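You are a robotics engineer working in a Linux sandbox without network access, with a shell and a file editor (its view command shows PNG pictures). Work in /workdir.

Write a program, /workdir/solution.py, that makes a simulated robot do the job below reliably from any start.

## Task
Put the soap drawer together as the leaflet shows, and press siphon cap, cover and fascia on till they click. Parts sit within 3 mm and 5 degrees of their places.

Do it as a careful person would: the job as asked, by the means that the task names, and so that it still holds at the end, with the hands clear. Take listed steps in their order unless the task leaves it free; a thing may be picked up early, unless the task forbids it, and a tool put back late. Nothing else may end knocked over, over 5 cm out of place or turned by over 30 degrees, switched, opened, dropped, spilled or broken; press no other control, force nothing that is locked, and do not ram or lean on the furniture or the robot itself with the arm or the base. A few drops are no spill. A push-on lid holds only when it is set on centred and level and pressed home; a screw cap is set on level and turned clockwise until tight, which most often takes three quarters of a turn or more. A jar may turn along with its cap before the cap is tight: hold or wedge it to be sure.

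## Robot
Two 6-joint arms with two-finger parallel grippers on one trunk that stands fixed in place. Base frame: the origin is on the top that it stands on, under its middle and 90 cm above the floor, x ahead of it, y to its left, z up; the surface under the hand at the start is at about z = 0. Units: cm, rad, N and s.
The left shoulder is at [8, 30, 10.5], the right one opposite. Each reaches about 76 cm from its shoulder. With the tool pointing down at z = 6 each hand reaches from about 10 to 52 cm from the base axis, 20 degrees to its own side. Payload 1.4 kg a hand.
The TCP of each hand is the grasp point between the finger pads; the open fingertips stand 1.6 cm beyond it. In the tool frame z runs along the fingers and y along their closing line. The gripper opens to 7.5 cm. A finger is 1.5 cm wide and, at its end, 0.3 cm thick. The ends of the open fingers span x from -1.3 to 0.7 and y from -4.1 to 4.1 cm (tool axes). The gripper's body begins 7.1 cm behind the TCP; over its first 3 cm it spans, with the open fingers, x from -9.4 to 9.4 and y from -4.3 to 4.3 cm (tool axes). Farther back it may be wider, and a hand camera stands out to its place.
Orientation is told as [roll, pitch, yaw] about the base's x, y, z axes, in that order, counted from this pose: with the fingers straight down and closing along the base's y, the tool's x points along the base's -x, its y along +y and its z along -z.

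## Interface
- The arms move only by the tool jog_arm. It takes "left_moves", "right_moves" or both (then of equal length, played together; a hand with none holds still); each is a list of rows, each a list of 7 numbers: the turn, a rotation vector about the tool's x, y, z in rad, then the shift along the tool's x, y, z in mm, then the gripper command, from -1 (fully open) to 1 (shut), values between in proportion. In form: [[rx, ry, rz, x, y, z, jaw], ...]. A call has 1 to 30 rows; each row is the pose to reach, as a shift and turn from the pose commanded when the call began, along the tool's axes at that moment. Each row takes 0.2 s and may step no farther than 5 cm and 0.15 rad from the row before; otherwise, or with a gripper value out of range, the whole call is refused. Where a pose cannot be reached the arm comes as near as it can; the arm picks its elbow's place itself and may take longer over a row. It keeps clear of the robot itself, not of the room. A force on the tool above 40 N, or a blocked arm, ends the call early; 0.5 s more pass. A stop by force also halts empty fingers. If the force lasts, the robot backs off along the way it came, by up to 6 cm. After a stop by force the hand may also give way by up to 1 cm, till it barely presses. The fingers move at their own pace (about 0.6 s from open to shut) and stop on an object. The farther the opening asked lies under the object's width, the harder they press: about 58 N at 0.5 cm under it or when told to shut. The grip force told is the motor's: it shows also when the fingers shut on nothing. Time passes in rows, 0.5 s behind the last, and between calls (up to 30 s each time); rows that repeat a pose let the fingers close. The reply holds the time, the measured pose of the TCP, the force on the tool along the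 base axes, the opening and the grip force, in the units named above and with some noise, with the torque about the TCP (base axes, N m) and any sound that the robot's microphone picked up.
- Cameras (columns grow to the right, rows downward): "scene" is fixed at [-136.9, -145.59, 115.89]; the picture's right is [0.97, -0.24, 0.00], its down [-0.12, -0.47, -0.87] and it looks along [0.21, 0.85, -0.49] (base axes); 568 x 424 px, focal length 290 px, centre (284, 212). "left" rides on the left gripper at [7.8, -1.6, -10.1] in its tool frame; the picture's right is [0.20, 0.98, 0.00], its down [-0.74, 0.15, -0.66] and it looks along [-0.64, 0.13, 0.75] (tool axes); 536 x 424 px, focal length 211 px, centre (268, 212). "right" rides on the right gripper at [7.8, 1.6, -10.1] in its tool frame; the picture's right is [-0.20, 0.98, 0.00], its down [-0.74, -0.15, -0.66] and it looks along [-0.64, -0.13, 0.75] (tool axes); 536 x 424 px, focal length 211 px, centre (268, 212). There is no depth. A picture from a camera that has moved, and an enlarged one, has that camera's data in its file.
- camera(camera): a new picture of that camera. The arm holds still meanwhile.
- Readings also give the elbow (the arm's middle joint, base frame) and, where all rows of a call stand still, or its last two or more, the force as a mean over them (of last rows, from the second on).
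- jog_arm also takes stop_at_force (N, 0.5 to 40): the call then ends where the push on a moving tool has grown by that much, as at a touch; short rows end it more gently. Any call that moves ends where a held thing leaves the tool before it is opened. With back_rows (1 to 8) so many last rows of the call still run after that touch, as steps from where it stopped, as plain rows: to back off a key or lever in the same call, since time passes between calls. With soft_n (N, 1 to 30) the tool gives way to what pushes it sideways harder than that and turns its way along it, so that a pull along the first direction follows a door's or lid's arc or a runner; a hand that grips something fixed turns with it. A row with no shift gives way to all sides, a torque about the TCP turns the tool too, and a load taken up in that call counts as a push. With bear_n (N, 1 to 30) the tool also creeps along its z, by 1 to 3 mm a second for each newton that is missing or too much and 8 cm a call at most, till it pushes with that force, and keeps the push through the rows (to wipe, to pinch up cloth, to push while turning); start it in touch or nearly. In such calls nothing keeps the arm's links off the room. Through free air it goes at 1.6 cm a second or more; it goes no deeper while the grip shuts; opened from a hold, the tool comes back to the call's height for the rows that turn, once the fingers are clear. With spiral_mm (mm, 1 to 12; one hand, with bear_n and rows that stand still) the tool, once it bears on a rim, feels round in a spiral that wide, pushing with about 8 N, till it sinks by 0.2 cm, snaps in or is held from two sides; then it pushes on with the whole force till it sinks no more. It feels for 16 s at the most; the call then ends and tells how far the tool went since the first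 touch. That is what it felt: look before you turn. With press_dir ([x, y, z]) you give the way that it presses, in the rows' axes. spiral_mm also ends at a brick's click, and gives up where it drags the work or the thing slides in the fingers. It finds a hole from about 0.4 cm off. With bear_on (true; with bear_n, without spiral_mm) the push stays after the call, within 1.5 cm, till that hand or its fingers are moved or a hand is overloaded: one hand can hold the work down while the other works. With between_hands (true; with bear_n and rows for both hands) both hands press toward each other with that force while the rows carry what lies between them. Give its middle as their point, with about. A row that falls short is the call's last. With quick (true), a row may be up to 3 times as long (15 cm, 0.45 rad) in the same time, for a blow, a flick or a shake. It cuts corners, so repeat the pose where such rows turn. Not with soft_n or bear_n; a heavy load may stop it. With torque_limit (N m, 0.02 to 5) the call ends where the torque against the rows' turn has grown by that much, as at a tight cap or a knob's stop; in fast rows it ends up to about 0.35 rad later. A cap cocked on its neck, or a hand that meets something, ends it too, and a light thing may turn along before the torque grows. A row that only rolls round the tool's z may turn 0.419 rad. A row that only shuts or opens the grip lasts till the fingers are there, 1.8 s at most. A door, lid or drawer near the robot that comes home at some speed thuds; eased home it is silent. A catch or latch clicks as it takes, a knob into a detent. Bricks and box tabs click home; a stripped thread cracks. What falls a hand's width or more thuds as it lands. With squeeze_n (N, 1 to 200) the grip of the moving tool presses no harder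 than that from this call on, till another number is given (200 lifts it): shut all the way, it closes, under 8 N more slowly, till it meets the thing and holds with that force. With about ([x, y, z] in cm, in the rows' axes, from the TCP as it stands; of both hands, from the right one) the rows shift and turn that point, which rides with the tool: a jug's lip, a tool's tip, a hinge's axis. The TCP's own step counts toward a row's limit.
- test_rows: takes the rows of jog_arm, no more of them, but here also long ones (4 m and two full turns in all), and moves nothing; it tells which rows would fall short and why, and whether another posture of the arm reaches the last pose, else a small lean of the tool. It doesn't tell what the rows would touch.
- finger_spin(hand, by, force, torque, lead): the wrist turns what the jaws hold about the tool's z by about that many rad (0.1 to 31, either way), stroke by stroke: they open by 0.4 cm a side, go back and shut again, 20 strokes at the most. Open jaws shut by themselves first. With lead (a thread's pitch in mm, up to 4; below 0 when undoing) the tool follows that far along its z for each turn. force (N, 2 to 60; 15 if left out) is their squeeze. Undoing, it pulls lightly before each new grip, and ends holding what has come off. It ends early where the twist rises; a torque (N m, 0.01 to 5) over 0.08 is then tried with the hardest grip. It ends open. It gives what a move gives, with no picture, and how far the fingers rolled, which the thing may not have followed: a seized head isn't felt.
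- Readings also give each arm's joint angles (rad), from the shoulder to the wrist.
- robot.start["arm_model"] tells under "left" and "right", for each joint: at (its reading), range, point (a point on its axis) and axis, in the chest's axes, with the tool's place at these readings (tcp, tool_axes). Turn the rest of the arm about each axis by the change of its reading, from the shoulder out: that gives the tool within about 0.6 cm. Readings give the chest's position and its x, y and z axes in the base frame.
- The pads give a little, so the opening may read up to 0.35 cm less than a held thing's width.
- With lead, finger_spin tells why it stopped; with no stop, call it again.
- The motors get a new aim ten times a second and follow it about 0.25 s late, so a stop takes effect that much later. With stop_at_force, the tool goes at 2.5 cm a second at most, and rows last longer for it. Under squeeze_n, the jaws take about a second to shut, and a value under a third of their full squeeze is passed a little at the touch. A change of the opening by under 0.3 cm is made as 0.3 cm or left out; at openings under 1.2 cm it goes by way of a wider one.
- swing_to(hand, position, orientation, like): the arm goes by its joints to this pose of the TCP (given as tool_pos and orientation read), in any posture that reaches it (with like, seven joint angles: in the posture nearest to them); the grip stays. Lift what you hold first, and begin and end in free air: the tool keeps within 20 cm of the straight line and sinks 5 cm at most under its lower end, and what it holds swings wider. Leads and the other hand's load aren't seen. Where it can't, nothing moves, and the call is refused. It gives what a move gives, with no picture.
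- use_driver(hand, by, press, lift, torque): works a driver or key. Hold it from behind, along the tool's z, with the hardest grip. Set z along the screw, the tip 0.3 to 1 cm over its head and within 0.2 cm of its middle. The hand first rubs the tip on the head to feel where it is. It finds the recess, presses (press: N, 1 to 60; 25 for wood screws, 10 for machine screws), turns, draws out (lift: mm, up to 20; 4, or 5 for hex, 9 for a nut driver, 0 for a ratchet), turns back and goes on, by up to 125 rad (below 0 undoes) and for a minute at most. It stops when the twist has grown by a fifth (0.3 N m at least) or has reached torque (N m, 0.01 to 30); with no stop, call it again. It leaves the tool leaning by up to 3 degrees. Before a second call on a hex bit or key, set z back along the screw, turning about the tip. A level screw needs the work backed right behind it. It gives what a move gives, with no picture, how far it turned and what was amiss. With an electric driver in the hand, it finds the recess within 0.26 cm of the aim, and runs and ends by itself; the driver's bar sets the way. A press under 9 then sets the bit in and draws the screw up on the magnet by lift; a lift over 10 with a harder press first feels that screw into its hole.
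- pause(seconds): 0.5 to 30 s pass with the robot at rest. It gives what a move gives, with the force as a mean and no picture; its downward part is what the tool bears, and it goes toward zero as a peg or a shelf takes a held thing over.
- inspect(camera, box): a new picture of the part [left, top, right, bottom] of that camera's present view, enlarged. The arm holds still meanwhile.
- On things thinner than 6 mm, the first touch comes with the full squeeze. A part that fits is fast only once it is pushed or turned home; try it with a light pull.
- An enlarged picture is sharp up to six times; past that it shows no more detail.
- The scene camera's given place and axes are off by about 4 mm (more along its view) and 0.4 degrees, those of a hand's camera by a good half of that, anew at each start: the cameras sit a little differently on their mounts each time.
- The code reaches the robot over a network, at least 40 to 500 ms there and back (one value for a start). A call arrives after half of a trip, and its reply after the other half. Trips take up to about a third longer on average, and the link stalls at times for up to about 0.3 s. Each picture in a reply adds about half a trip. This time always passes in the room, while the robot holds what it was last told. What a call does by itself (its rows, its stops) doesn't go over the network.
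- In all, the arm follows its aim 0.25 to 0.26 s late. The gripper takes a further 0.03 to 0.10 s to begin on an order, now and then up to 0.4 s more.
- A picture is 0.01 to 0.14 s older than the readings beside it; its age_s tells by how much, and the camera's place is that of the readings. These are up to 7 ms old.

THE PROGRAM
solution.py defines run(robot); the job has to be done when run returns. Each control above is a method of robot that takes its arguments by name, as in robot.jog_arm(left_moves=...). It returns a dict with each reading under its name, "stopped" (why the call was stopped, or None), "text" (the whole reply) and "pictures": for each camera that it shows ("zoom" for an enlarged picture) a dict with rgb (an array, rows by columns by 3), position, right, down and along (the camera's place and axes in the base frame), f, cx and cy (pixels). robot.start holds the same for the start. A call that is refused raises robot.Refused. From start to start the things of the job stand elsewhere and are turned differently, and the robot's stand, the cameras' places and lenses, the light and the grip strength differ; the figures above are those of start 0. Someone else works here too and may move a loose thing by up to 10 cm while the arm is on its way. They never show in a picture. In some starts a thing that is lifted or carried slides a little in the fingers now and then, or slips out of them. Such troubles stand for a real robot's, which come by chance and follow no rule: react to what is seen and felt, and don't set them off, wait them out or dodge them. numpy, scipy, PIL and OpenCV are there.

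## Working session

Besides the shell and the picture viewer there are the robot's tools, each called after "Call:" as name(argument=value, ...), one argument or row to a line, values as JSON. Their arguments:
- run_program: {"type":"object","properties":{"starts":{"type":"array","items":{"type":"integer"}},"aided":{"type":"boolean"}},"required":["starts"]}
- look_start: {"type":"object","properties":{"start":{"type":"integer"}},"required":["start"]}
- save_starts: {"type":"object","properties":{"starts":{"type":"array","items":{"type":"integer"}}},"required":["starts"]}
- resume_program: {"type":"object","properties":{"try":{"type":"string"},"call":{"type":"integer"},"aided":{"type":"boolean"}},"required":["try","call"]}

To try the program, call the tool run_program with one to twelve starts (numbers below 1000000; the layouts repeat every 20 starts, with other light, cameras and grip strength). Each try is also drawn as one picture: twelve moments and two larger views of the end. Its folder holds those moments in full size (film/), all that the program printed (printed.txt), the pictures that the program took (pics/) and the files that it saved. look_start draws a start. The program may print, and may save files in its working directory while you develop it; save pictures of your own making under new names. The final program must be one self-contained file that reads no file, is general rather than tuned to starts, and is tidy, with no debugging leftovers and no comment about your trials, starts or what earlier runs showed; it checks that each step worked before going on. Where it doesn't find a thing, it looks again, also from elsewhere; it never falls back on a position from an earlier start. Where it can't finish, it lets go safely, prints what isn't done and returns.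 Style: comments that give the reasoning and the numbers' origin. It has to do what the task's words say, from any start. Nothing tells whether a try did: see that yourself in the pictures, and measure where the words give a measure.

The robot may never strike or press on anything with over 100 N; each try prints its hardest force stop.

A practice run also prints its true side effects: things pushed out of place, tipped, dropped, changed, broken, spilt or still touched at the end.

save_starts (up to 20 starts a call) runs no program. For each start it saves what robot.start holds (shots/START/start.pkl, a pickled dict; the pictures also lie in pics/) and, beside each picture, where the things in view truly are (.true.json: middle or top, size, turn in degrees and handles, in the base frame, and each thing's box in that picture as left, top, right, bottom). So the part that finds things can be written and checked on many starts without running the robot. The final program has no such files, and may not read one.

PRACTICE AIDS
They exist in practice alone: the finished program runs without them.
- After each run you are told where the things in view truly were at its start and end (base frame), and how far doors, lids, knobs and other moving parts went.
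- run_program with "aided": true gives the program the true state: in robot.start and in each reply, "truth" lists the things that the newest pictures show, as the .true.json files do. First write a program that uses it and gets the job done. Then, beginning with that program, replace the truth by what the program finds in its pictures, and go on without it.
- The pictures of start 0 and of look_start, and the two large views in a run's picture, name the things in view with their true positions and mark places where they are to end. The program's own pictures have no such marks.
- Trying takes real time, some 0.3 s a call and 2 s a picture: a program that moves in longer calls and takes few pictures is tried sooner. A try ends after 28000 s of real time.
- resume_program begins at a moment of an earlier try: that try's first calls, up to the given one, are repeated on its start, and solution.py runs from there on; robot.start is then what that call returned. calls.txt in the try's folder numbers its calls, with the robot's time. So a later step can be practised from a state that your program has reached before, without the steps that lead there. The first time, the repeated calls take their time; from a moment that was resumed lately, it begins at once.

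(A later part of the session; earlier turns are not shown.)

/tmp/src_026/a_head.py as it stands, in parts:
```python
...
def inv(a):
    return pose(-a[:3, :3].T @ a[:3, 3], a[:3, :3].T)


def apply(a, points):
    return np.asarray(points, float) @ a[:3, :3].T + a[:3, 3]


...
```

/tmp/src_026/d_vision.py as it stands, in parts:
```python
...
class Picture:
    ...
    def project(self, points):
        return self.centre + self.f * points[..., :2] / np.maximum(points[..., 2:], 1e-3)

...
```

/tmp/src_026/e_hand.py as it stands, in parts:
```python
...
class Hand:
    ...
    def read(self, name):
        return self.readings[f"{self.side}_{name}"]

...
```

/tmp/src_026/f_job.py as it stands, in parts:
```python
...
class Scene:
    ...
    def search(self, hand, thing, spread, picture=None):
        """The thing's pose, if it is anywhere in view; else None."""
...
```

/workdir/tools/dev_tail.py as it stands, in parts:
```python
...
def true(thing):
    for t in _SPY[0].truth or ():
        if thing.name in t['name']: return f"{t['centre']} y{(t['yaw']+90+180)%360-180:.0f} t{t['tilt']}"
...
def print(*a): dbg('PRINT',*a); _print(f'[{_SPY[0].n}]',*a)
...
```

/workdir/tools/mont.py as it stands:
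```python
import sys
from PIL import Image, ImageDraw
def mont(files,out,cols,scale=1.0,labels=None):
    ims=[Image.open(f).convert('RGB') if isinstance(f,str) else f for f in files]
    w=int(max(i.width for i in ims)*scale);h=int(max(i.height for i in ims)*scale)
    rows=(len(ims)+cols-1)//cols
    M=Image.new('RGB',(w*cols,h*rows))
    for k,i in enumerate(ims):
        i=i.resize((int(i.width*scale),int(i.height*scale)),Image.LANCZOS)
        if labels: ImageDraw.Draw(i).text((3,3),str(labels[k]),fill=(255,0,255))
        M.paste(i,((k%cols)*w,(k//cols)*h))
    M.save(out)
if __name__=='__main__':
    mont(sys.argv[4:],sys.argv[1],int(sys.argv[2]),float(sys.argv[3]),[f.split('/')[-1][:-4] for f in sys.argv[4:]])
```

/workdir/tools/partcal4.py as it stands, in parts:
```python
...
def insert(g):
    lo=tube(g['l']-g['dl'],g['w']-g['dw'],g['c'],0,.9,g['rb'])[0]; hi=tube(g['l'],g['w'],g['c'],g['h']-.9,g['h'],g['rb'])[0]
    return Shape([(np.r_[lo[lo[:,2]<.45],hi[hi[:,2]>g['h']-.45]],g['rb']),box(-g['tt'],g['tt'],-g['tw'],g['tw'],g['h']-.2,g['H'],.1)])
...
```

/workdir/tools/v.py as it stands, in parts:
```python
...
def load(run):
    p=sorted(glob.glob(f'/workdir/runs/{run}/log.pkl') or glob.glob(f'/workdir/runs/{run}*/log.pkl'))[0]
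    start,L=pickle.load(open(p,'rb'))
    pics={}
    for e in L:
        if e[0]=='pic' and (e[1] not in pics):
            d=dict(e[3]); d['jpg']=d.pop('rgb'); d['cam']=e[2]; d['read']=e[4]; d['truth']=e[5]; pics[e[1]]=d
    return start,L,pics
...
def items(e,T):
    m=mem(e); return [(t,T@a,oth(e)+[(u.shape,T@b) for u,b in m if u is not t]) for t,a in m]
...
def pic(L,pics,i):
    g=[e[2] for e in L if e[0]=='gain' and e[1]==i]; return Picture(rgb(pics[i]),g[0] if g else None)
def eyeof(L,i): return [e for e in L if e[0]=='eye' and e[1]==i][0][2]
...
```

View /workdir/view/a.png

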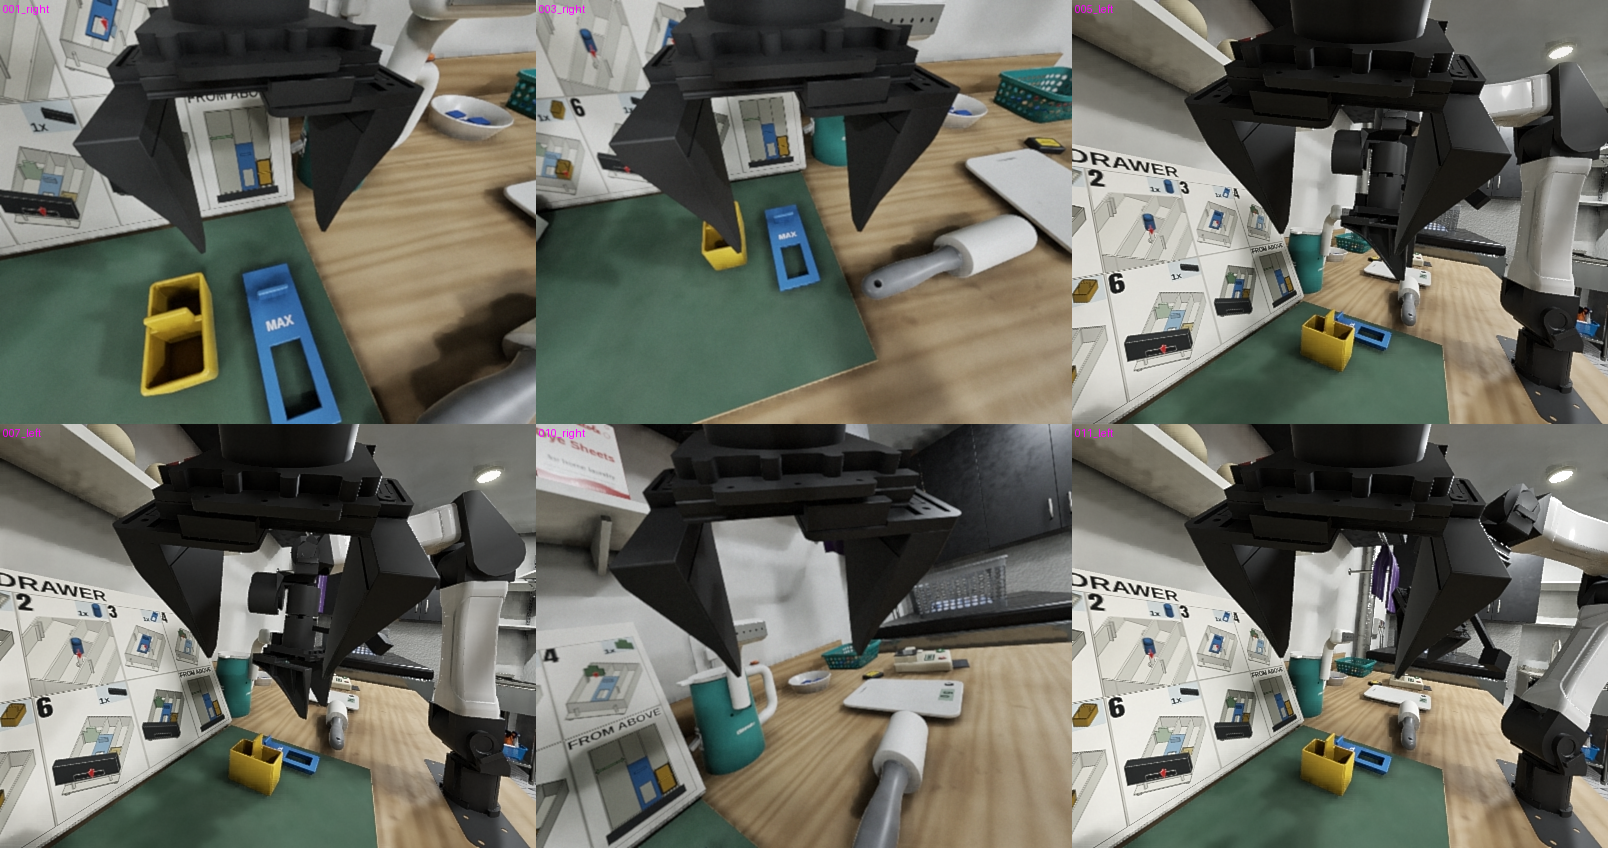

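```bash
cd /workdir && python3 - <<'EOF'
import json,glob,numpy as np
np.set_printoptions(precision=1,suppress=True,linewidth=200)
for s in range(20):
    T={}
    for f in glob.glob(f'shots/{s}/pics/*.true.json'):
        for t in json.load(open(f))['things']: T[t['name']]=t
    if s==0: print(T['green project board'])
    b=T['green project board']; c=np.array(b.get('middle',b.get('centre')))
    def box(t):
        m=np.array(t.get('middle',t.get('centre'))); z=np.array(t['size']); a=np.radians(t.get('turn',t.get('yaw',0)))
        R=np.abs(np.array([[np.cos(a),-np.sin(a)],[np.sin(a),np.cos(a)]])); e=R@z[:2]/2
        return np.r_[m[0]-e[0],m[0]+e[0],m[1]-e[1],m[1]+e[1],m[2]+z[2]/2]
    B=box(b)
    print(s,'board',B[:4],'|',' '.join(f"{n.split()[-1]}({(t.get('middle',t.get('centre')))[0]:.0f},{(t.get('middle',t.get('centre')))[1]:.0f})" for n,t in T.items() if any(k in n for k in('tub','cover','gate','insert','cap','fascia'))))
    for n,t in T.items():
        if 'size' in t and t is not b and not any(k in n for k in('tub','cover','gate','insert','cap','fascia')):
            X=box(t)
            d=np.hypot(max(X[0]-B[1],B[0]-X[1],0),max(X[2]-B[3],B[2]-X[3],0))
            if X[4]>9 and d<14 and 'leaflet' not in n and 'lid' not in n and 'button' not in n: print('      ',n,X,round(d,1))
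EOF
```

```text
{'name': 'green project board', 'centre': [34.5, 11.0, 1.1], 'size': [88.0, 29.0, 2.1], 'yaw': -90.0, 'tilt': 0, 'foot_top_z': [0.0, 2.1], 'box': [133, 0, 536, 231]}
0 board [ 20.  49. -33.  55.] | tub(34,11) gate(30,31) insert(36,-20) cap(40,28) cover(34,-28) fascia(36,42)
       garment steamer [ 43.9  60.6 -54.3 -36.5  23.6] 3.5
       iron [56.8 68.2 16.  44.  15.1] 7.8
       starch spray bottle [44.4 53.4 57.8 64.2 23.2] 2.8
1 board [ 15.6  47.6 -27.8  61.2] | tub(31,17) gate(28,37) insert(32,-14) cap(38,33) cover(30,-22) fascia(35,48)
       garment steamer [ 43.9  60.6 -49.3 -31.5  23.6] 3.7
       iron [56.8 68.2 21.  49.  15.1] 9.1
2 board [ 20.  49. -28.  60.] | tub(34,16) gate(30,36) insert(36,-15) cap(40,33) cover(34,-22) fascia(36,48)
       garment steamer [ 43.9  60.6 -49.3 -31.5  23.6] 3.5
       iron [56.8 68.2 21.  49.  15.1] 7.8
3 board [ 14.2  43.2 -27.1  60.9] | tub(28,17) gate(25,37) insert(31,-14) cap(35,34) cover(29,-22) fascia(31,48)
       garment steamer [ 38.9  55.6 -49.3 -31.5  23.6] 4.4
       starch spray bottle [39.4 48.4 62.8 69.2 23.2] 1.9
4 board [ 20.  49. -28.  60.] | tub(34,16) gate(30,36) insert(36,-15) cap(40,33) cover(34,-22) fascia(36,48)
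       garment steamer [ 43.9  60.6 -49.3 -31.5  23.6] 3.5
       iron [56.8 68.2 21.  49.  15.1] 7.8
       starch spray bottle [44.4 53.4 62.8 69.2 23.2] 2.8
5 board [ 19.1  48.1 -26.9  61.1] | tub(33,17) gate(30,37) insert(35,-14) cap(40,34) cover(33,-21) fascia(36,48)
       garment steamer [ 43.9  60.6 -49.3 -31.5  23.6] 4.6
       iron [56.8 68.2 21.  49.  15.1] 8.6
       starch spray bottle [44.4 53.4 62.8 69.2 23.2] 1.7
6 board [ 18.   48.6 -27.7  60.7] | tub(33,16) gate(30,37) insert(34,-14) cap(40,33) cover(32,-22) fascia(36,48)
       garment steamer [ 43.9  60.6 -49.3 -31.5  23.6] 3.8
       iron [56.8 68.2 21.  49.  15.1] 8.2
7 board [ 20.  49. -28.  60.] | tub(34,16) gate(30,36) insert(36,-15) cap(40,33) cover(34,-22) fascia(36,48)
       garment steamer [ 43.9  60.6 -49.3 -31.5  23.6] 3.5
       iron [56.8 68.2 21.  49.  15.1] 7.8
8 board [ 19.   48.  -27.1  60.9] | tub(33,17) gate(30,37) insert(35,-14) cap(40,34) cover(33,-22) fascia(36,48)
       garment steamer [ 43.9  60.6 -49.3 -31.5  23.6] 4.4
       iron [56.8 68.2 21.  49.  15.1] 8.8
9 board [ 17.4  48.  -27.2  61.2] | tub(32,17) gate(28,37) insert(35,-14) cap(38,34) cover(33,-22) fascia(34,48)
       garment steamer [ 43.9  60.6 -49.3 -31.5  23.6] 4.3
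       iron [56.8 68.2 21.  49.  15.1] 8.8
       starch spray bottle [44.4 53.4 62.8 69.2 23.2] 1.6
10 board [ 20.  49. -28.  60.] | tub(34,16) gate(30,36) insert(36,-15) cap(40,33) cover(34,-22) fascia(36,48)
       garment steamer [ 43.9  60.6 -49.3 -31.5  23.6] 3.5
       iron [56.8 68.2 21.  49.  15.1] 7.8
11 board [ 20.  49. -28.  60.] | tub(34,16) gate(30,36) insert(36,-15) cap(40,33) cover(34,-22) fascia(36,48)
       garment steamer [ 43.9  60.6 -49.3 -31.5  23.6] 3.5
       iron [56.8 68.2 21.  49.  15.1] 7.8
12 board [ 20.  49. -28.  60.] | tub(34,16) gate(30,36) insert(36,-15) cap(40,33) cover(34,-22) fascia(36,48)
       garment steamer [ 43.9  60.6 -49.3 -31.5  23.6] 3.5
       iron [56.8 68.2 21.  49.  15.1] 7.8
       starch spray bottle [44.4 53.4 62.8 69.2 23.2] 2.8
13 board [ 13.5  44.1 -32.2  56.2] | tub(29,12) insert(30,-19) cap(35,29) cover(28,-26) fascia(31,44)
       garment steamer [ 38.9  55.6 -54.3 -36.5  23.6] 4.3
       iron [51.8 63.2 16.  44.  15.1] 7.7
       starch spray bottle [39.4 48.4 57.8 64.2 23.2] 1.6
14 board [ 16.6  45.6 -27.7  60.3] | tub(31,16) gate(27,36) insert(33,-15) cap(37,33) cover(31,-22) fascia(33,48)
       garment steamer [ 43.9  60.6 -49.3 -31.5  23.6] 3.8
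       iron [56.8 68.2 21.  49.  15.1] 11.1
       starch spray bottle [44.4 53.4 62.8 69.2 23.2] 2.5
15 board [ 20.  49. -28.  60.] | tub(34,16) gate(30,36) insert(36,-15) cap(40,33) cover(34,-22) fascia(36,48)
       garment steamer [ 43.9  60.6 -49.3 -31.5  23.6] 3.5
       iron [56.8 68.2 21.  49.  15.1] 7.8
16 board [ 17.9  48.5 -32.4  56. ] | tub(33,12) gate(30,32) insert(34,-19) cap(40,29) cover(32,-27) fascia(36,43)
       garment steamer [ 43.9  60.6 -54.3 -36.5  23.6] 4.1
       iron [56.8 68.2 16.  44.  15.1] 8.3
       starch spray bottle [44.4 53.4 57.8 64.2 23.2] 1.8
17 board [ 17.7  46.7 -27.8  60.2] | tub(32,16) gate(28,36) insert(34,-15) cap(38,33) cover(32,-22) fascia(34,48)
       garment steamer [ 43.9  60.6 -49.3 -31.5  23.6] 3.7
       iron [56.8 68.2 21.  49.  15.1] 10.0
18 board [ 20.  49. -28.  60.] | tub(34,16) gate(30,36) insert(36,-15) cap(40,33) cover(34,-22) fascia(36,48)
       garment steamer [ 43.9  60.6 -49.3 -31.5  23.6] 3.5
       iron [56.8 68.2 21.  49.  15.1] 7.8
19 board [ 18.8  47.8 -27.2  60.8] | tub(33,17) gate(30,37) insert(35,-14) cap(39,34) cover(33,-22) fascia(36,48)
       garment steamer [ 43.9  60.6 -49.3 -31.5  23.6] 4.3
       iron [56.8 68.2 21.  49.  15.1] 9.0
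       starch spray bottle [44.4 53.4 62.8 69.2 23.2] 2.0
```

```bash
cd /workdir && for d in runs/025_start*; do echo $d; grep -h PLAN $d/dbg.txt | cut -c1-190; done | head -n 90
```

```text
runs/025_start61
[42] PLAN siphon cap left [-0.27  0.    4.41  0.    2.94  0.  ] None from [38.07 33.84  0.9   0.    0.    0.  ]
[88] PLAN softener cover right [ 3.4  -0.05  2.8   2.22 -2.22 -0.  ] [28.   0.   0.9  0.   0.   0. ] from [ 30.01 -21.39   0.9    0.     0.    -0.03]
[108] PLAN softener cover left [3.4  0.05 2.8  2.22 2.22 0.  ] None from [27.96 -0.14  0.9   0.    0.   -0.  ]
[161] PLAN liquid gate left [-0.    0.05  6.9   2.22  2.22  0.  ] None from [28.17 37.15  0.9   0.    0.   -0.03]
[207] PLAN bleach insert right [-0.   -0.05  6.7   2.22 -2.22 -0.  ] [30.  -4.   0.9  0.   0.  -0.8] from [ 32.34 -13.89   0.9    0.     0.    -0.03]
[227] PLAN bleach insert left [-0.    0.05  6.7   2.22  2.22  0.  ] None from [29.87 -4.07  0.9   0.    0.   -0.8 ]
[274] PLAN drawer fascia left [ 0.   -0.11  5.64 -2.14 -2.14 -0.16] None from [34.4  48.51  0.9   0.    0.   -0.04]
runs/025_start62
[42] PLAN siphon cap left [-0.27  0.    4.41  0.    2.94  0.  ] None from [41.54 32.52  0.9   0.    0.    0.  ]
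[94] PLAN softener cover right [3.4  0.05 2.8  2.22 2.22 0.  ] [30.  -4.   0.9  0.   0.   0.4] from [ 35.64 -22.89   0.9    0.     0.    -0.  ]
[115] PLAN softener cover left [3.4  0.05 2.8  2.22 2.22 0.  ] None from [30.02 -4.06  0.9   0.    0.    0.4 ]
[163] PLAN liquid gate left [ 0.    0.11  6.94  2.14 -2.14  0.16] None from [31.6  35.44  0.9   0.    0.    0.  ]
[210] PLAN bleach insert right [-0.   -0.05  6.7   2.22 -2.22 -0.  ] [32.  -2.   0.9  0.   0.   0. ] from [ 37.49 -15.43   0.9    0.     0.    -0.02]
[230] PLAN bleach insert left [-0.    0.21  6.79  2.14  2.14 -0.16] None from [31.9  -2.17  0.9   0.    0.   -0.01]
[280] PLAN drawer fascia left [-0.    0.05  5.6   2.22  2.22  0.  ] None from [37.33 46.8   0.9   0.    0.   -0.01]
runs/025_start63
[60] PLAN siphon cap left [-0.27  0.    4.41  0.    2.94  0.  ] None from [33.54 33.76  0.9   0.    0.    0.  ]
[112] PLAN softener cover right [ 3.4  -0.05  2.8   2.22 -2.22 -0.  ] [26.  -2.   0.9  0.   0.   0. ] from [ 28.06 -21.49   0.9    0.     0.     0.03]
[132] PLAN softener cover left [3.4  0.05 2.8  2.22 2.22 0.  ] None from [25.92 -1.96  0.9   0.    0.   -0.  ]
[179] PLAN liquid gate left [-0.    0.05  6.9   2.22  2.22  0.  ] None from [23.58 36.79  0.9   0.    0.    0.  ]
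[234] PLAN bleach insert right [-0.   -0.05  6.7   2.22 -2.22 -0.  ] [26.   0.   0.9  0.   0.   0. ] from [ 29.47 -14.14   0.9    0.     0.    -0.  ]
[254] PLAN bleach insert left [-0.    0.05  6.7   2.22  2.22  0.  ] None from [25.81 -0.12  0.9   0.    0.    0.  ]
[304] PLAN drawer fascia left [ 0.   -0.11  5.64 -2.14 -2.14 -0.16] None from [29.36 48.39  0.9   0.    0.    0.01]
runs/025_start64
[46] PLAN siphon cap left [-0.27  0.    4.41  0.    2.94  0.  ] None from [42.01 33.64  0.9   0.    0.    0.  ]
[89] PLAN softener cover right [3.4  0.05 2.8  2.22 2.22 0.  ] [ 30.  -10.    0.9   0.    0.    0.8] from [ 35.82 -22.76   0.9    0.     0.    -0.  ]
[109] PLAN softener cover left [ 3.4   0.21  2.89  2.14  2.14 -0.16] None from [ 29.85 -10.07   0.9    0.     0.     0.8 ]
[157] PLAN liquid gate left [-0.    0.05  6.9   2.22  2.22  0.  ] [36.  28.   0.9  0.   0.   0. ] from [32.23 36.46  0.9   0.    0.   -0.  ]
[176] PLAN liquid gate left [ 0.    0.28  6.95  2.06 -2.06  0.31] None from [36.   27.84  0.9   0.    0.   -0.  ]
[226] PLAN bleach insert right [-0.   -0.37  6.84 -2.06  2.06  0.31] None from [ 37.74 -15.35   0.9    0.     0.    -0.02]
[273] PLAN drawer fascia left [-0.    0.05  5.6   2.22  2.22  0.  ] None from [37.83 47.93  0.9   0.    0.   -0.01]
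runs/025_start65
[42] PLAN siphon cap left [-0.27  0.    4.41  0.    2.94  0.  ] None from [38.84 34.44  0.9   0.    0.    0.  ]
[100] PLAN softener cover right [ 3.4  -0.05  2.8   2.22 -2.22 -0.  ] [28.   0.   0.9  0.   0.   0. ] from [ 33.03 -21.16   0.9    0.     0.     0.02]
[120] PLAN softener cover left [3.4  0.05 2.8  2.22 2.22 0.  ] None from [28.03 -0.01  0.9   0.    0.   -0.01]
[173] PLAN liquid gate left [-0.    0.05  6.9   2.22  2.22  0.  ] None from [28.85 37.35  0.9   0.    0.    0.01]
[219] PLAN bleach insert right [-0.   -0.05  6.7   2.22 -2.22 -0.  ] [32.  -2.   0.9  0.   0.  -0.8] from [ 35.09 -13.42   0.9    0.     0.     0.01]
[239] PLAN bleach insert left [-0.    0.05  6.7   2.22  2.22  0.  ] None from [31.85 -2.08  0.9   0.    0.   -0.8 ]
[289] PLAN drawer fascia left [ 0.   -0.11  5.64 -2.14 -2.14 -0.16] None from [34.69 48.98  0.9   0.    0.    0.  ]
runs/025_start66
[42] PLAN siphon cap left [-0.27  0.    4.41  0.    2.94  0.  ] None from [39.39 33.95  0.9   0.    0.    0.  ]
[94] PLAN softener cover right [ 3.4  -0.05  2.8   2.22 -2.22 -0.  ] [28.   0.   0.9  0.   0.   0. ] from [ 31.27 -22.18   0.9    0.     0.    -0.01]
[114] PLAN softener cover left [3.4  0.05 2.8  2.22 2.22 0.  ] None from [27.89 -0.28  0.9   0.    0.   -0.  ]
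[167] PLAN liquid gate left [-0.    0.05  6.9   2.22  2.22  0.  ] None from [29.42 37.02  0.9   0.    0.   -0.01]
[216] PLAN bleach insert right [-0.   -0.05  6.7   2.22 -2.22 -0.  ] [30.   0.   0.9  0.   0.   0. ] from [ 33.12 -14.69   0.9    0.     0.    -0.01]
[236] PLAN bleach insert left [-0.    0.05  6.7   2.22  2.22  0.  ] None from [30.13 -0.11  0.9   0.    0.    0.  ]
[285] PLAN drawer fascia left [ 0.   -0.11  5.64 -2.14 -2.14 -0.16] None from [35.44 48.5   0.9   0.    0.   -0.01]
runs/025_start67
[42] PLAN siphon cap left [-0.27  0.    4.41  0.    2.94  0.  ] None from [41.17 33.09  0.9   0.    0.    0.  ]
[94] PLAN softener cover right [3.4  0.05 2.8  2.22 2.22 0.  ] [30.  -4.   0.9  0.   0.   0.4] from [ 35.32 -22.14   0.9    0.     0.     0.02]
[115] PLAN softener cover left [3.4  0.05 2.8  2.22 2.22 0.  ] None from [30.04 -3.95  0.9   0.    0.    0.4 ]
[163] PLAN liquid gate left [ 0.    0.11  6.94  2.14 -2.14  0.16] None from [31.15 36.06  0.9   0.    0.    0.  ]
[210] PLAN bleach insert right [-0.   -0.05  6.7   2.22 -2.22 -0.  ] [32.  -4.   0.9  0.   0.   0. ] from [ 36.59 -14.52   0.9    0.     0.     0.02]
[230] PLAN bleach insert left [-0.    0.21  6.79  2.14  2.14 -0.16] None from [31.83 -4.02  0.9   0.    0.   -0.  ]
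[283] PLAN drawer fascia left [-0.    0.05  5.6   2.22  2.22  0.  ] None from [36.94 47.37  0.9   0.    0.   -0.  ]
runs/025_start68
[42] PLAN siphon cap left [-0.27  0.    4.41  0.    2.94  0.  ] None from [38.57 34.14  0.9   0.    0.    0.  ]
[85] PLAN softener cover right [ 3.4  -0.05  2.8   2.22 -2.22 -0.  ] [28.   0.   0.9  0.   0.   0. ] from [ 33.17 -22.4    0.9    0.     0.    -0.02]
[105] PLAN softener cover left [3.4  0.05 2.8  2.22 2.22 0.  ] None from [27.97 -0.06  0.9   0.    0.   -0.  ]
[155] PLAN liquid gate left [-0.    0.05  6.9   2.22  2.22  0.  ] None from [28.56 37.09  0.9   0.    0.    0.  ]
[207] PLAN bleach insert right [-0.   -0.05  6.7   2.22 -2.22 -0.  ] [32.  -4.   0.9  0.   0.  -0.8] from [ 34.53 -13.78   0.9    0.     0.     0.01]
[213] PLAN bleach insert left [-0.    0.37  6.84  2.06  2.06 -0.31] None from [38.98 -5.81  0.9   0.    0.   -0.02]
[263] PLAN drawer fascia left [-0.    0.05  5.6   2.22  2.22  0.  ] None from [34.53 48.62  0.9   0.    0.   -0.  ]
runs/025_start69
[42] PLAN siphon cap left [-0.27  0.    4.41  0.    2.94  0.  ] None from [38.29 34.21  0.9   0.    0.    0.  ]
[106] PLAN softener cover right [ 3.4  -0.05  2.8   2.22 -2.22 -0.  ] [28.   0.   0.9  0.   0.   0. ] from [ 34.3  -21.19   0.9    0.     0.     0.01]
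[114] PLAN softener cover right [ 3.4  -0.05  2.8   2.22 -2.22 -0.  ] [28.  -2.   0.9  0.   0.   0. ] from [ 29.36 -22.14   0.9    0.     0.    -0.05]
[133] PLAN softener cover left [3.4  0.05 2.8  2.22 2.22 0.  ] None from [27.9  -1.96  0.9   0.    0.   -0.  ]
[183] PLAN liquid gate left [-0.    0.05  6.9   2.22  2.22  0.  ] None from [28.25 36.97  0.9   0.    0.    0.02]
[235] PLAN bleach insert right [-0.   -0.05  6.7   2.22 -2.22 -0.  ] [32.  -2.   0.9  0.   0.  -0.8] from [ 36.09 -13.69   0.9    0.     0.     0.01]
[255] PLAN bleach insert left [-0.    0.05  6.7   2.22  2.22  0.  ] None from [31.91 -2.11  0.9   0.    0.   -0.8 ]
[302] PLAN drawer fascia left [ 0.   -0.11  5.64 -2.14 -2.14 -0.16] None from [33.89 48.66  0.9   0.    0.    0.02]
runs/025_start70
[45] PLAN siphon cap left [-0.27  0.    4.41  0.    2.94  0.  ] None from [39.72 33.07  0.9   0.    0.    0.  ]
[100] PLAN softener cover right [ 3.4  -0.05  2.8   2.22 -2.22 -0.  ] [28.  -2.   0.9  0.   0.   0. ] from [ 33.9  -22.26   0.9    0.     0.     0.03]
[120] PLAN softener cover left [3.4  0.05 2.8  2.22 2.22 0.  ] None from [28.17 -2.04  0.9   0.    0.   -0.  ]
[168] PLAN liquid gate left [-0.    0.05  6.9   2.22  2.22  0.  ] None from [29.64 35.89  0.9   0.    0.    0.01]
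[226] PLAN bleach insert right [-0.   -0.05  6.7   2.22 -2.22 -0.  ] [32.  -2.   0.9  0.   0.  -0.8] from [ 35.41 -14.72   0.9    0.     0.     0.03]
[246] PLAN bleach insert left [-0.    0.05  6.7   2.22  2.22  0.  ] None from [31.87 -2.24  0.9   0.    0.   -0.8 ]
[293] PLAN drawer fascia left [-0.    0.05  5.6   2.22  2.22  0.  ] None from [35.46 47.34  0.9   0.    0.    0.  ]
```

```bash
cd /workdir && cat tools/feel2.py | head -n 50; cat tools/drop.py; sed -n 1,70p src/d_vision.py; grep -n "CAL" -A14 runs/025_start62/dbg.txt | tail -n 22 | cut -c1-120
```

```text
import sys,os,time,re; sys.path.insert(0,'/workdir/tools')
from v import *
from multiprocessing import Pool
class H: pass
def one(run):
    start,L,pics=load(run); out=[]; seen=set()
    old={int(m.group(1)):m.group(2) for m in re.finditer(r'\[(\d+)\] SLID [a-z ]+(\[.*?\])',open(f'/workdir/runs/{run}/dbg.txt').read())}
    for e in L:
        if e[0]=='fit' and e[11] is not None and e[6]==0.3 and e[1][0] not in seen:
            part=THINGS[e[2]]; i=e[1][0]; seen.add(i)
            if e[9][1]>=0.75: continue
            p=pic(L,pics,i); h=H(); h.part=part; h.mount=np.eye(4); h.taken=t0=e[4]; h.look=lambda *a: p
            j=H(); F=[]; j.match=lambda hand,part,pictures,seen,spread,slack,**o: (F.append(fit(pictures,mem(e),seen,spread,slack,oth(e),**o)),F[-1])[1]
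            Job.feel(j,h)
            new=None if h.taken is t0 else twist(inv(t0@pose(part.grip))@h.taken@pose(part.grip)).round(2)
            tr=truth(pics,i,part.name); E=eyeof(L,i)
            if new is not None and np.linalg.norm(new[:3])>0.3 or len(sys.argv)>2 and i in old and np.linalg.norm(np.array(old[i][1:-1].split(),float)[:3])>0.45:
                out.append(f"{run} {i} {part.name[-6:]} old {old.get(i)} new {new} {F[0][1]:.2f}/{F[0][2]} -> {F[-1][1]:.2f}/{F[-1][2]} | true-guess {None if tr is None else (tr[0]-apply(E@t0,part.shape.middle)).round(1)} t{tr and tr[2]}")
    return out
if __name__=='__main__':
    runs=[r for r in sorted(os.listdir('/workdir/runs')) if sys.argv[1]<=r and os.path.exists(f'/workdir/runs/{r}/log.pkl')]
    for l in sum(Pool(2).map(one,runs),[]): print(re.sub(' +',' ',l))

# ======== experiment: open the fingers once in mid-carry ========
_DROP={'siphon cap','liquid gate'}
_RNG=np.random.default_rng()
_follow0=Hand.follow
def _follow(self,steps,**o):
    if self.part and self.part.name in _DROP and len(steps)>10:
        z=[(self.forward(s+self.offsets)@self.held)[2,3] for s in steps]
        low=[k for k in range(2,len(z)-3) if max(z[:k+1])<4.2]
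        if low:
            k=int(_RNG.choice(low)); part=self.part; _DROP.discard(part.name)
            _follow0(self,steps[:k]); dbg('DROP',part.name,'row',k,'of',len(steps),true(part))
            self.part=None; self.grip(part.width+1.0); self.move(raised(self.tool(),2.0)); self.part=part
            self.grip(0)
    return _follow0(self,steps,**o)
Hand.follow=_follow
# ---------------------------------------------------------------------------------- pictures

def ramp(value, low, high):
    return np.clip((value - low) / (high - low), 0, 1)


def balance(data):
    """Gains that give the green board one colour, whatever the light and the camera; None if it isn't in view."""
    picture = Picture(data)
    board = picture.rgb[picture.cue("green") > 0.7]
    return (62, 80, 64) / np.median(board, axis=0) if len(board) > 8000 else None


class Picture:
    def __init__(self, data, gains=None):
        self.rgb = cv2.GaussianBlur(np.float32(data["rgb"] * (1 if gains is None else gains)), (0, 0), 0.7)
        self.f = data["f"]
        self.centre = np.array([data["cx"], data["cy"]]) - 0.5  # pixel indices name pixel centres
        self.size = np.array(self.rgb.shape[1::-1])
        self.cues = {}

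    def project(self, points):
        return self.centre + self.f * points[..., :2] / np.maximum(points[..., 2:], 1e-3)

    def ray(self, pixel):
        return unit(np.r_[(np.asarray(pixel) - self.centre) / self.f, 1])

    def holds(self, points, margin=0):
        at = self.project(points)
        return ((at > margin) & (at < self.size - 1 - margin)).all(-1)

    def cue(self, colour):
        """From 0 to 1: how well each pixel has that colour. Ratios of channels hardly change with the light."""
        if colour not in self.cues:
            r, g, b = np.log(cv2.GaussianBlur(self.rgb, (0, 0), 0.8) + 8).transpose(2, 0, 1)
            green = np.minimum(g - r, g - b + 0.06)
            if colour == "blue":
                out = ramp(b - r, 0.35, 0.75) * ramp(b - g, 0.0, 0.2)
            elif colour == "yellow":
                out = ramp(g - b, 0.4, 0.85) * ramp(r - g, -0.12, 0.0)
            elif colour == "green":
                out = ramp(green, 0.05, 0.15) * ramp(b - g, 0.1, 0.0)
            elif colour == "mint":  # the board's hue, but about twice as bright
                out = ramp(green, 0.03, 0.12) * ramp(b - g, 0.1, 0.0) * (0.4 + 0.6 * ramp(g, 4.5, 5.15))
            else:  # black
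                out = ramp(g - (r + b) / 2, 0.16, 0.06) * ramp(r - b, 0.3, 0.15) * ramp(g, 5.1, 4.6) * ramp(b - r, 0.6, 0.4)
            self.cues[colour] = out.astype(np.float32)
        return self.cues[colour]

    def edges(self, at, normals, crease, reach, colour, strict):
        """Along each normal, the three clearest edges of a thing of that colour: how far off, and how clear."""
        steps = np.arange(-reach - 2, reach + 2.01, 0.5)
        line = at[:, None] + steps[None, :, None] * normals[:, None]
        across = normals[:, None, ::-1] * (1, -1)

        def sample(image):
            return sum(cv2.remap(image, (line + k * across).astype(np.float32), None, cv2.INTER_CUBIC,
                                 borderMode=cv2.BORDER_REPLICATE) for k in (-1.5, 0, 1.5)) / 3

        rgb = sample(self.rgb)
        drop = rgb[:, 3:-5] - rgb[:, 5:-3]
        if colour == "white":  # the rim is brighter than what lies behind it
            sharp = drop.mean(2)
            clear = ramp(sharp, 1.5, 12)
        else:
            sharp = np.linalg.norm(drop, axis=2)
            cue = sample(self.cue(colour))
            inside, outside = cue[:, :-8], cue[:, 8:]
            likely = np.where(crease[:, None], 0.7 * ramp(np.maximum(inside, outside), 0.5, 0.9), ramp(inside - outside, 0.03, 0.35))
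            clear = likely * ramp(sharp, 1.5, 8)
15-[19]     fit tub [19] f=211 slack 1.0 share 0.83 n 265 moved mm [-0.84  0.65  0.23] deg [-3.29 -2.46 -2.92]
16-[19]     fit tub [19] f=211 slack 1.0 share 0.83 n 265 moved mm [ 2.41  6.78 -3.91] deg [-0.31  3.42  3.17]
17-[20]     fit tub [20] f=464 slack 0.5 share 0.85 n 587 moved mm [0.76 1.01 0.35] deg [ 0.28 -0.11 -0.05]
18-[22]     fit tub [22] f=471 slack 0.7 share 0.86 n 572 moved mm [ 0.68 -0.87 -1.1 ] deg [-0.11  0.3  -0.2 ]
19-[24]     fit tub [24] f=438 slack 0.7 share 0.95 n 553 moved mm [-1.04  0.98 -0.51] deg [0.07 0.06 0.1 ]
20-[26]     fit tub [26] f=529 slack 0.7 share 0.78 n 553 moved mm [-0.29 -0.37 -0.18] deg [ 0.03  0.3  -0.01]
21-[28]     fit tub [28] f=643 slack 0.7 share 0.91 n 455 moved mm [-0.69  0.41 -0.28] deg [-0.08  0.35 -0.15]
22:[28] CAL right [ 0.    0.75 -1.39 -1.33  2.84 -0.89] [35.51 15.59  0.9   0.    0.    0.  ]
23-[31]     fit liquid gate [31] f=211 slack 1.0 share 0.75 n 38 moved mm [-5.76 -8.11 -0.08] deg [ 0.01 -0.08  0.63]
24-[31]     fit liquid gate [31] f=211 slack 1.0 share 0.75 n 38 moved mm [-4.52 -9.18 -0.07] deg [ 0.01 -0.07  9.55]
25-[31]     fit liquid gate [31] f=211 slack 1.0 share 0.73 n 38 moved mm [-7.04 -6.87 -0.1 ] deg [ 0.02 -0.08 -8.25]
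26-[31]     fit liquid gate [31] f=211 slack 1.0 share 0.76 n 39 moved mm [-8.02 -5.2  -0.12] deg [  0.02  -0.08 -17.24]
27-[32]     fit liquid gate [32] f=1243 slack 0.5 share 0.89 n 239 moved mm [-0.05 -0.06  0.03] deg [ 0.19 -0.28 -0.48]
28-[35]     fit softener cover [35] f=211 slack 1.0 share 0.96 n 59 moved mm [ 2.05 -1.24  0.07] deg [-0.05 -0.04  0.5 ]
29-[35]     fit softener cover [35] f=211 slack 1.0 share 0.96 n 60 moved mm [-2.82  1.96  0.06] deg [-0.06 -0.04  9.5 ]
30-[35]     fit softener cover [35] f=211 slack 1.0 share 0.96 n 59 moved mm [ 3.81 -4.75  0.08] deg [-0.05 -0.04 -8.49]
31-[35]     fit softener cover [35] f=211 slack 1.0 share 0.96 n 59 moved mm [ 5.16 -7.33  0.09] deg [ -0.05  -0.04 -17.
32-[36]     fit softener cover [36] f=1131 slack 0.5 share 0.93 n 310 moved mm [-0.89 -0.02  0.5 ] deg [-0.61  0.05 -0.5
33-[36]     fit bleach insert [35] f=211 slack 1.0 share 0.91 n 34 moved mm [-2.57 -2.64  0.5 ] deg [ 0.02 -0.08  0.32]
34-[36]     fit bleach insert [35] f=211 slack 1.0 share 0.91 n 34 moved mm [-2.64 -3.8   0.5 ] deg [ 0.03 -0.07 -8.59]
35-[36]     fit bleach insert [35] f=211 slack 1.0 share 0.91 n 34 moved mm [-1.26 -2.71  0.32] deg [-0.26 -0.07  7.36]
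36-[36]     fit bleach insert [35] f=211 slack 1.0 share 0.91 n 33 moved mm [-2.53 -2.76  0.23] deg [  0.06  -0.05 -15.2
```

```bash
cd /workdir && sed -n 1,30p tools/v.py | cut -c1-200; cat > tools/hull.py <<'EOF'
import sys,os,re; sys.path.insert(0,'/workdir/tools')
from v import *
ims=[]
for run in sorted(r for r in os.listdir('/workdir/runs') if r.startswith(sys.argv[1])):
    start,L,pics=load(run); txt=open(f'/workdir/runs/{run}/dbg.txt').read()
    lo=int(re.findall(r'\[(\d+)\] CAL right',txt)[0]); hi=int(re.search(r'\[(\d+)\] PLAN',txt).group(1))
    bare=np.zeros(GROUND.shape[:2],bool); n=0
    for i in range(lo+1,hi+1):
        if i in pics:
            p=pic(L,pics,i)
            if p.f>260: continue
            n+=1; pts=apply(inv(eyeof(L,i)),GROUND)
            g=cv2.remap(p.cue("green"),np.float32(p.project(pts)),None,cv2.INTER_LINEAR)>0.3
            bare|=cv2.erode(np.uint8(g&(np.linalg.norm(pts,axis=2)<45)),cv2.getStructuringElement(cv2.MORPH_ELLIPSE,(11,11)))>0
    G=GROUND[bare]; print(run,n,G.min(0),G.max(0))
    ims.append(np.pad(np.uint8(bare[::-1,::-1])*255,2,constant_values=128))
cv2.imwrite('/workdir/view/a.png',np.vstack([np.hstack(ims[k:k+3]+[0*ims[0]]*(3-len(ims[k:k+3]))) for k in range(0,len(ims),3)]))
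EOF
python3 tools/hull.py 025
```

```text
"""viewer: v.py RUN cols scale ids...   (draws the last fits of each picture)"""
import sys,glob; sys.path.insert(0,'/workdir/tools')
exec(''.join(open(f).read() for f in sorted(glob.glob('/workdir/src/[a-z]_*.py'))))
import pickle
from mont import mont
from PIL import Image
np.set_printoptions(linewidth=200,suppress=True,precision=3)
THINGS={t.name:t for t in (TUB,*PARTS)}
def load(run):
    p=sorted(glob.glob(f'/workdir/runs/{run}/log.pkl') or glob.glob(f'/workdir/runs/{run}*/log.pkl'))[0]
    start,L=pickle.load(open(p,'rb'))
    pics={}
    for e in L:
        if e[0]=='pic' and (e[1] not in pics):
            d=dict(e[3]); d['jpg']=d.pop('rgb'); d['cam']=e[2]; d['read']=e[4]; d['truth']=e[5]; pics[e[1]]=d
    return start,L,pics
def rgb(d):
    if 'rgb' not in d: d['rgb']=cv2.imdecode(d['jpg'],1)
    return d
def thing_of(n): return THINGS[n] if isinstance(n,str) else Thing('x','black',n)
def oth(e): return [(thing_of(p).shape,a) for p,a in e[7]]
def mem(e): return [(thing_of(p),a) for p,a in e[3]]
def items(e,T):
    m=mem(e); return [(t,T@a,oth(e)+[(u.shape,T@b) for u,b in m if u is not t]) for t,a in m]
def draw(d,its,sc=1.0,guess=(),gain=1):
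    rgb(d); pic=Picture(d); im=cv2.resize(np.uint8(np.clip(d['rgb']*gain,0,255)),None,fx=sc,fy=sc,interpolation=cv2.INTER_CUBIC)
    for its,col in ((guess,(0,255,255)),(its,(255,0,0))):
        for t,T,others in its:
            pts,n,_=t.shape.outline(T,pic,others,True,t.slab)
            for u in (pic.project(pts)+.5)*sc-.5:
025_start61 3 [ 17.1 -24.8   0.9] [44.7 59.8  0.9]
025_start62 3 [ 22.8 -26.6   0.9] [48.3 57.4  0.9]
025_start63 7 [ 14.4 -42.2   0.9] [54.6 59.2  0.9]
025_start64 3 [ 23.1 -26.3   0.9] [48.6 58.9  0.9]
025_start65 3 [ 19.8 -25.1   0.9] [45.9 59.8  0.9]
025_start66 3 [ 18.6 -25.7   0.9] [45.9 59.8  0.9]
025_start67 3 [ 21.9 -25.7   0.9] [48.  58.3  0.9]
025_start68 3 [ 19.8 -25.7   0.9] [45.9 59.8  0.9]
025_start69 3 [ 19.2 -25.1   0.9] [47.4 59.5  0.9]
025_start70 3 [ 20.4 -26.3   0.9] [46.8 58.3  0.9]
```

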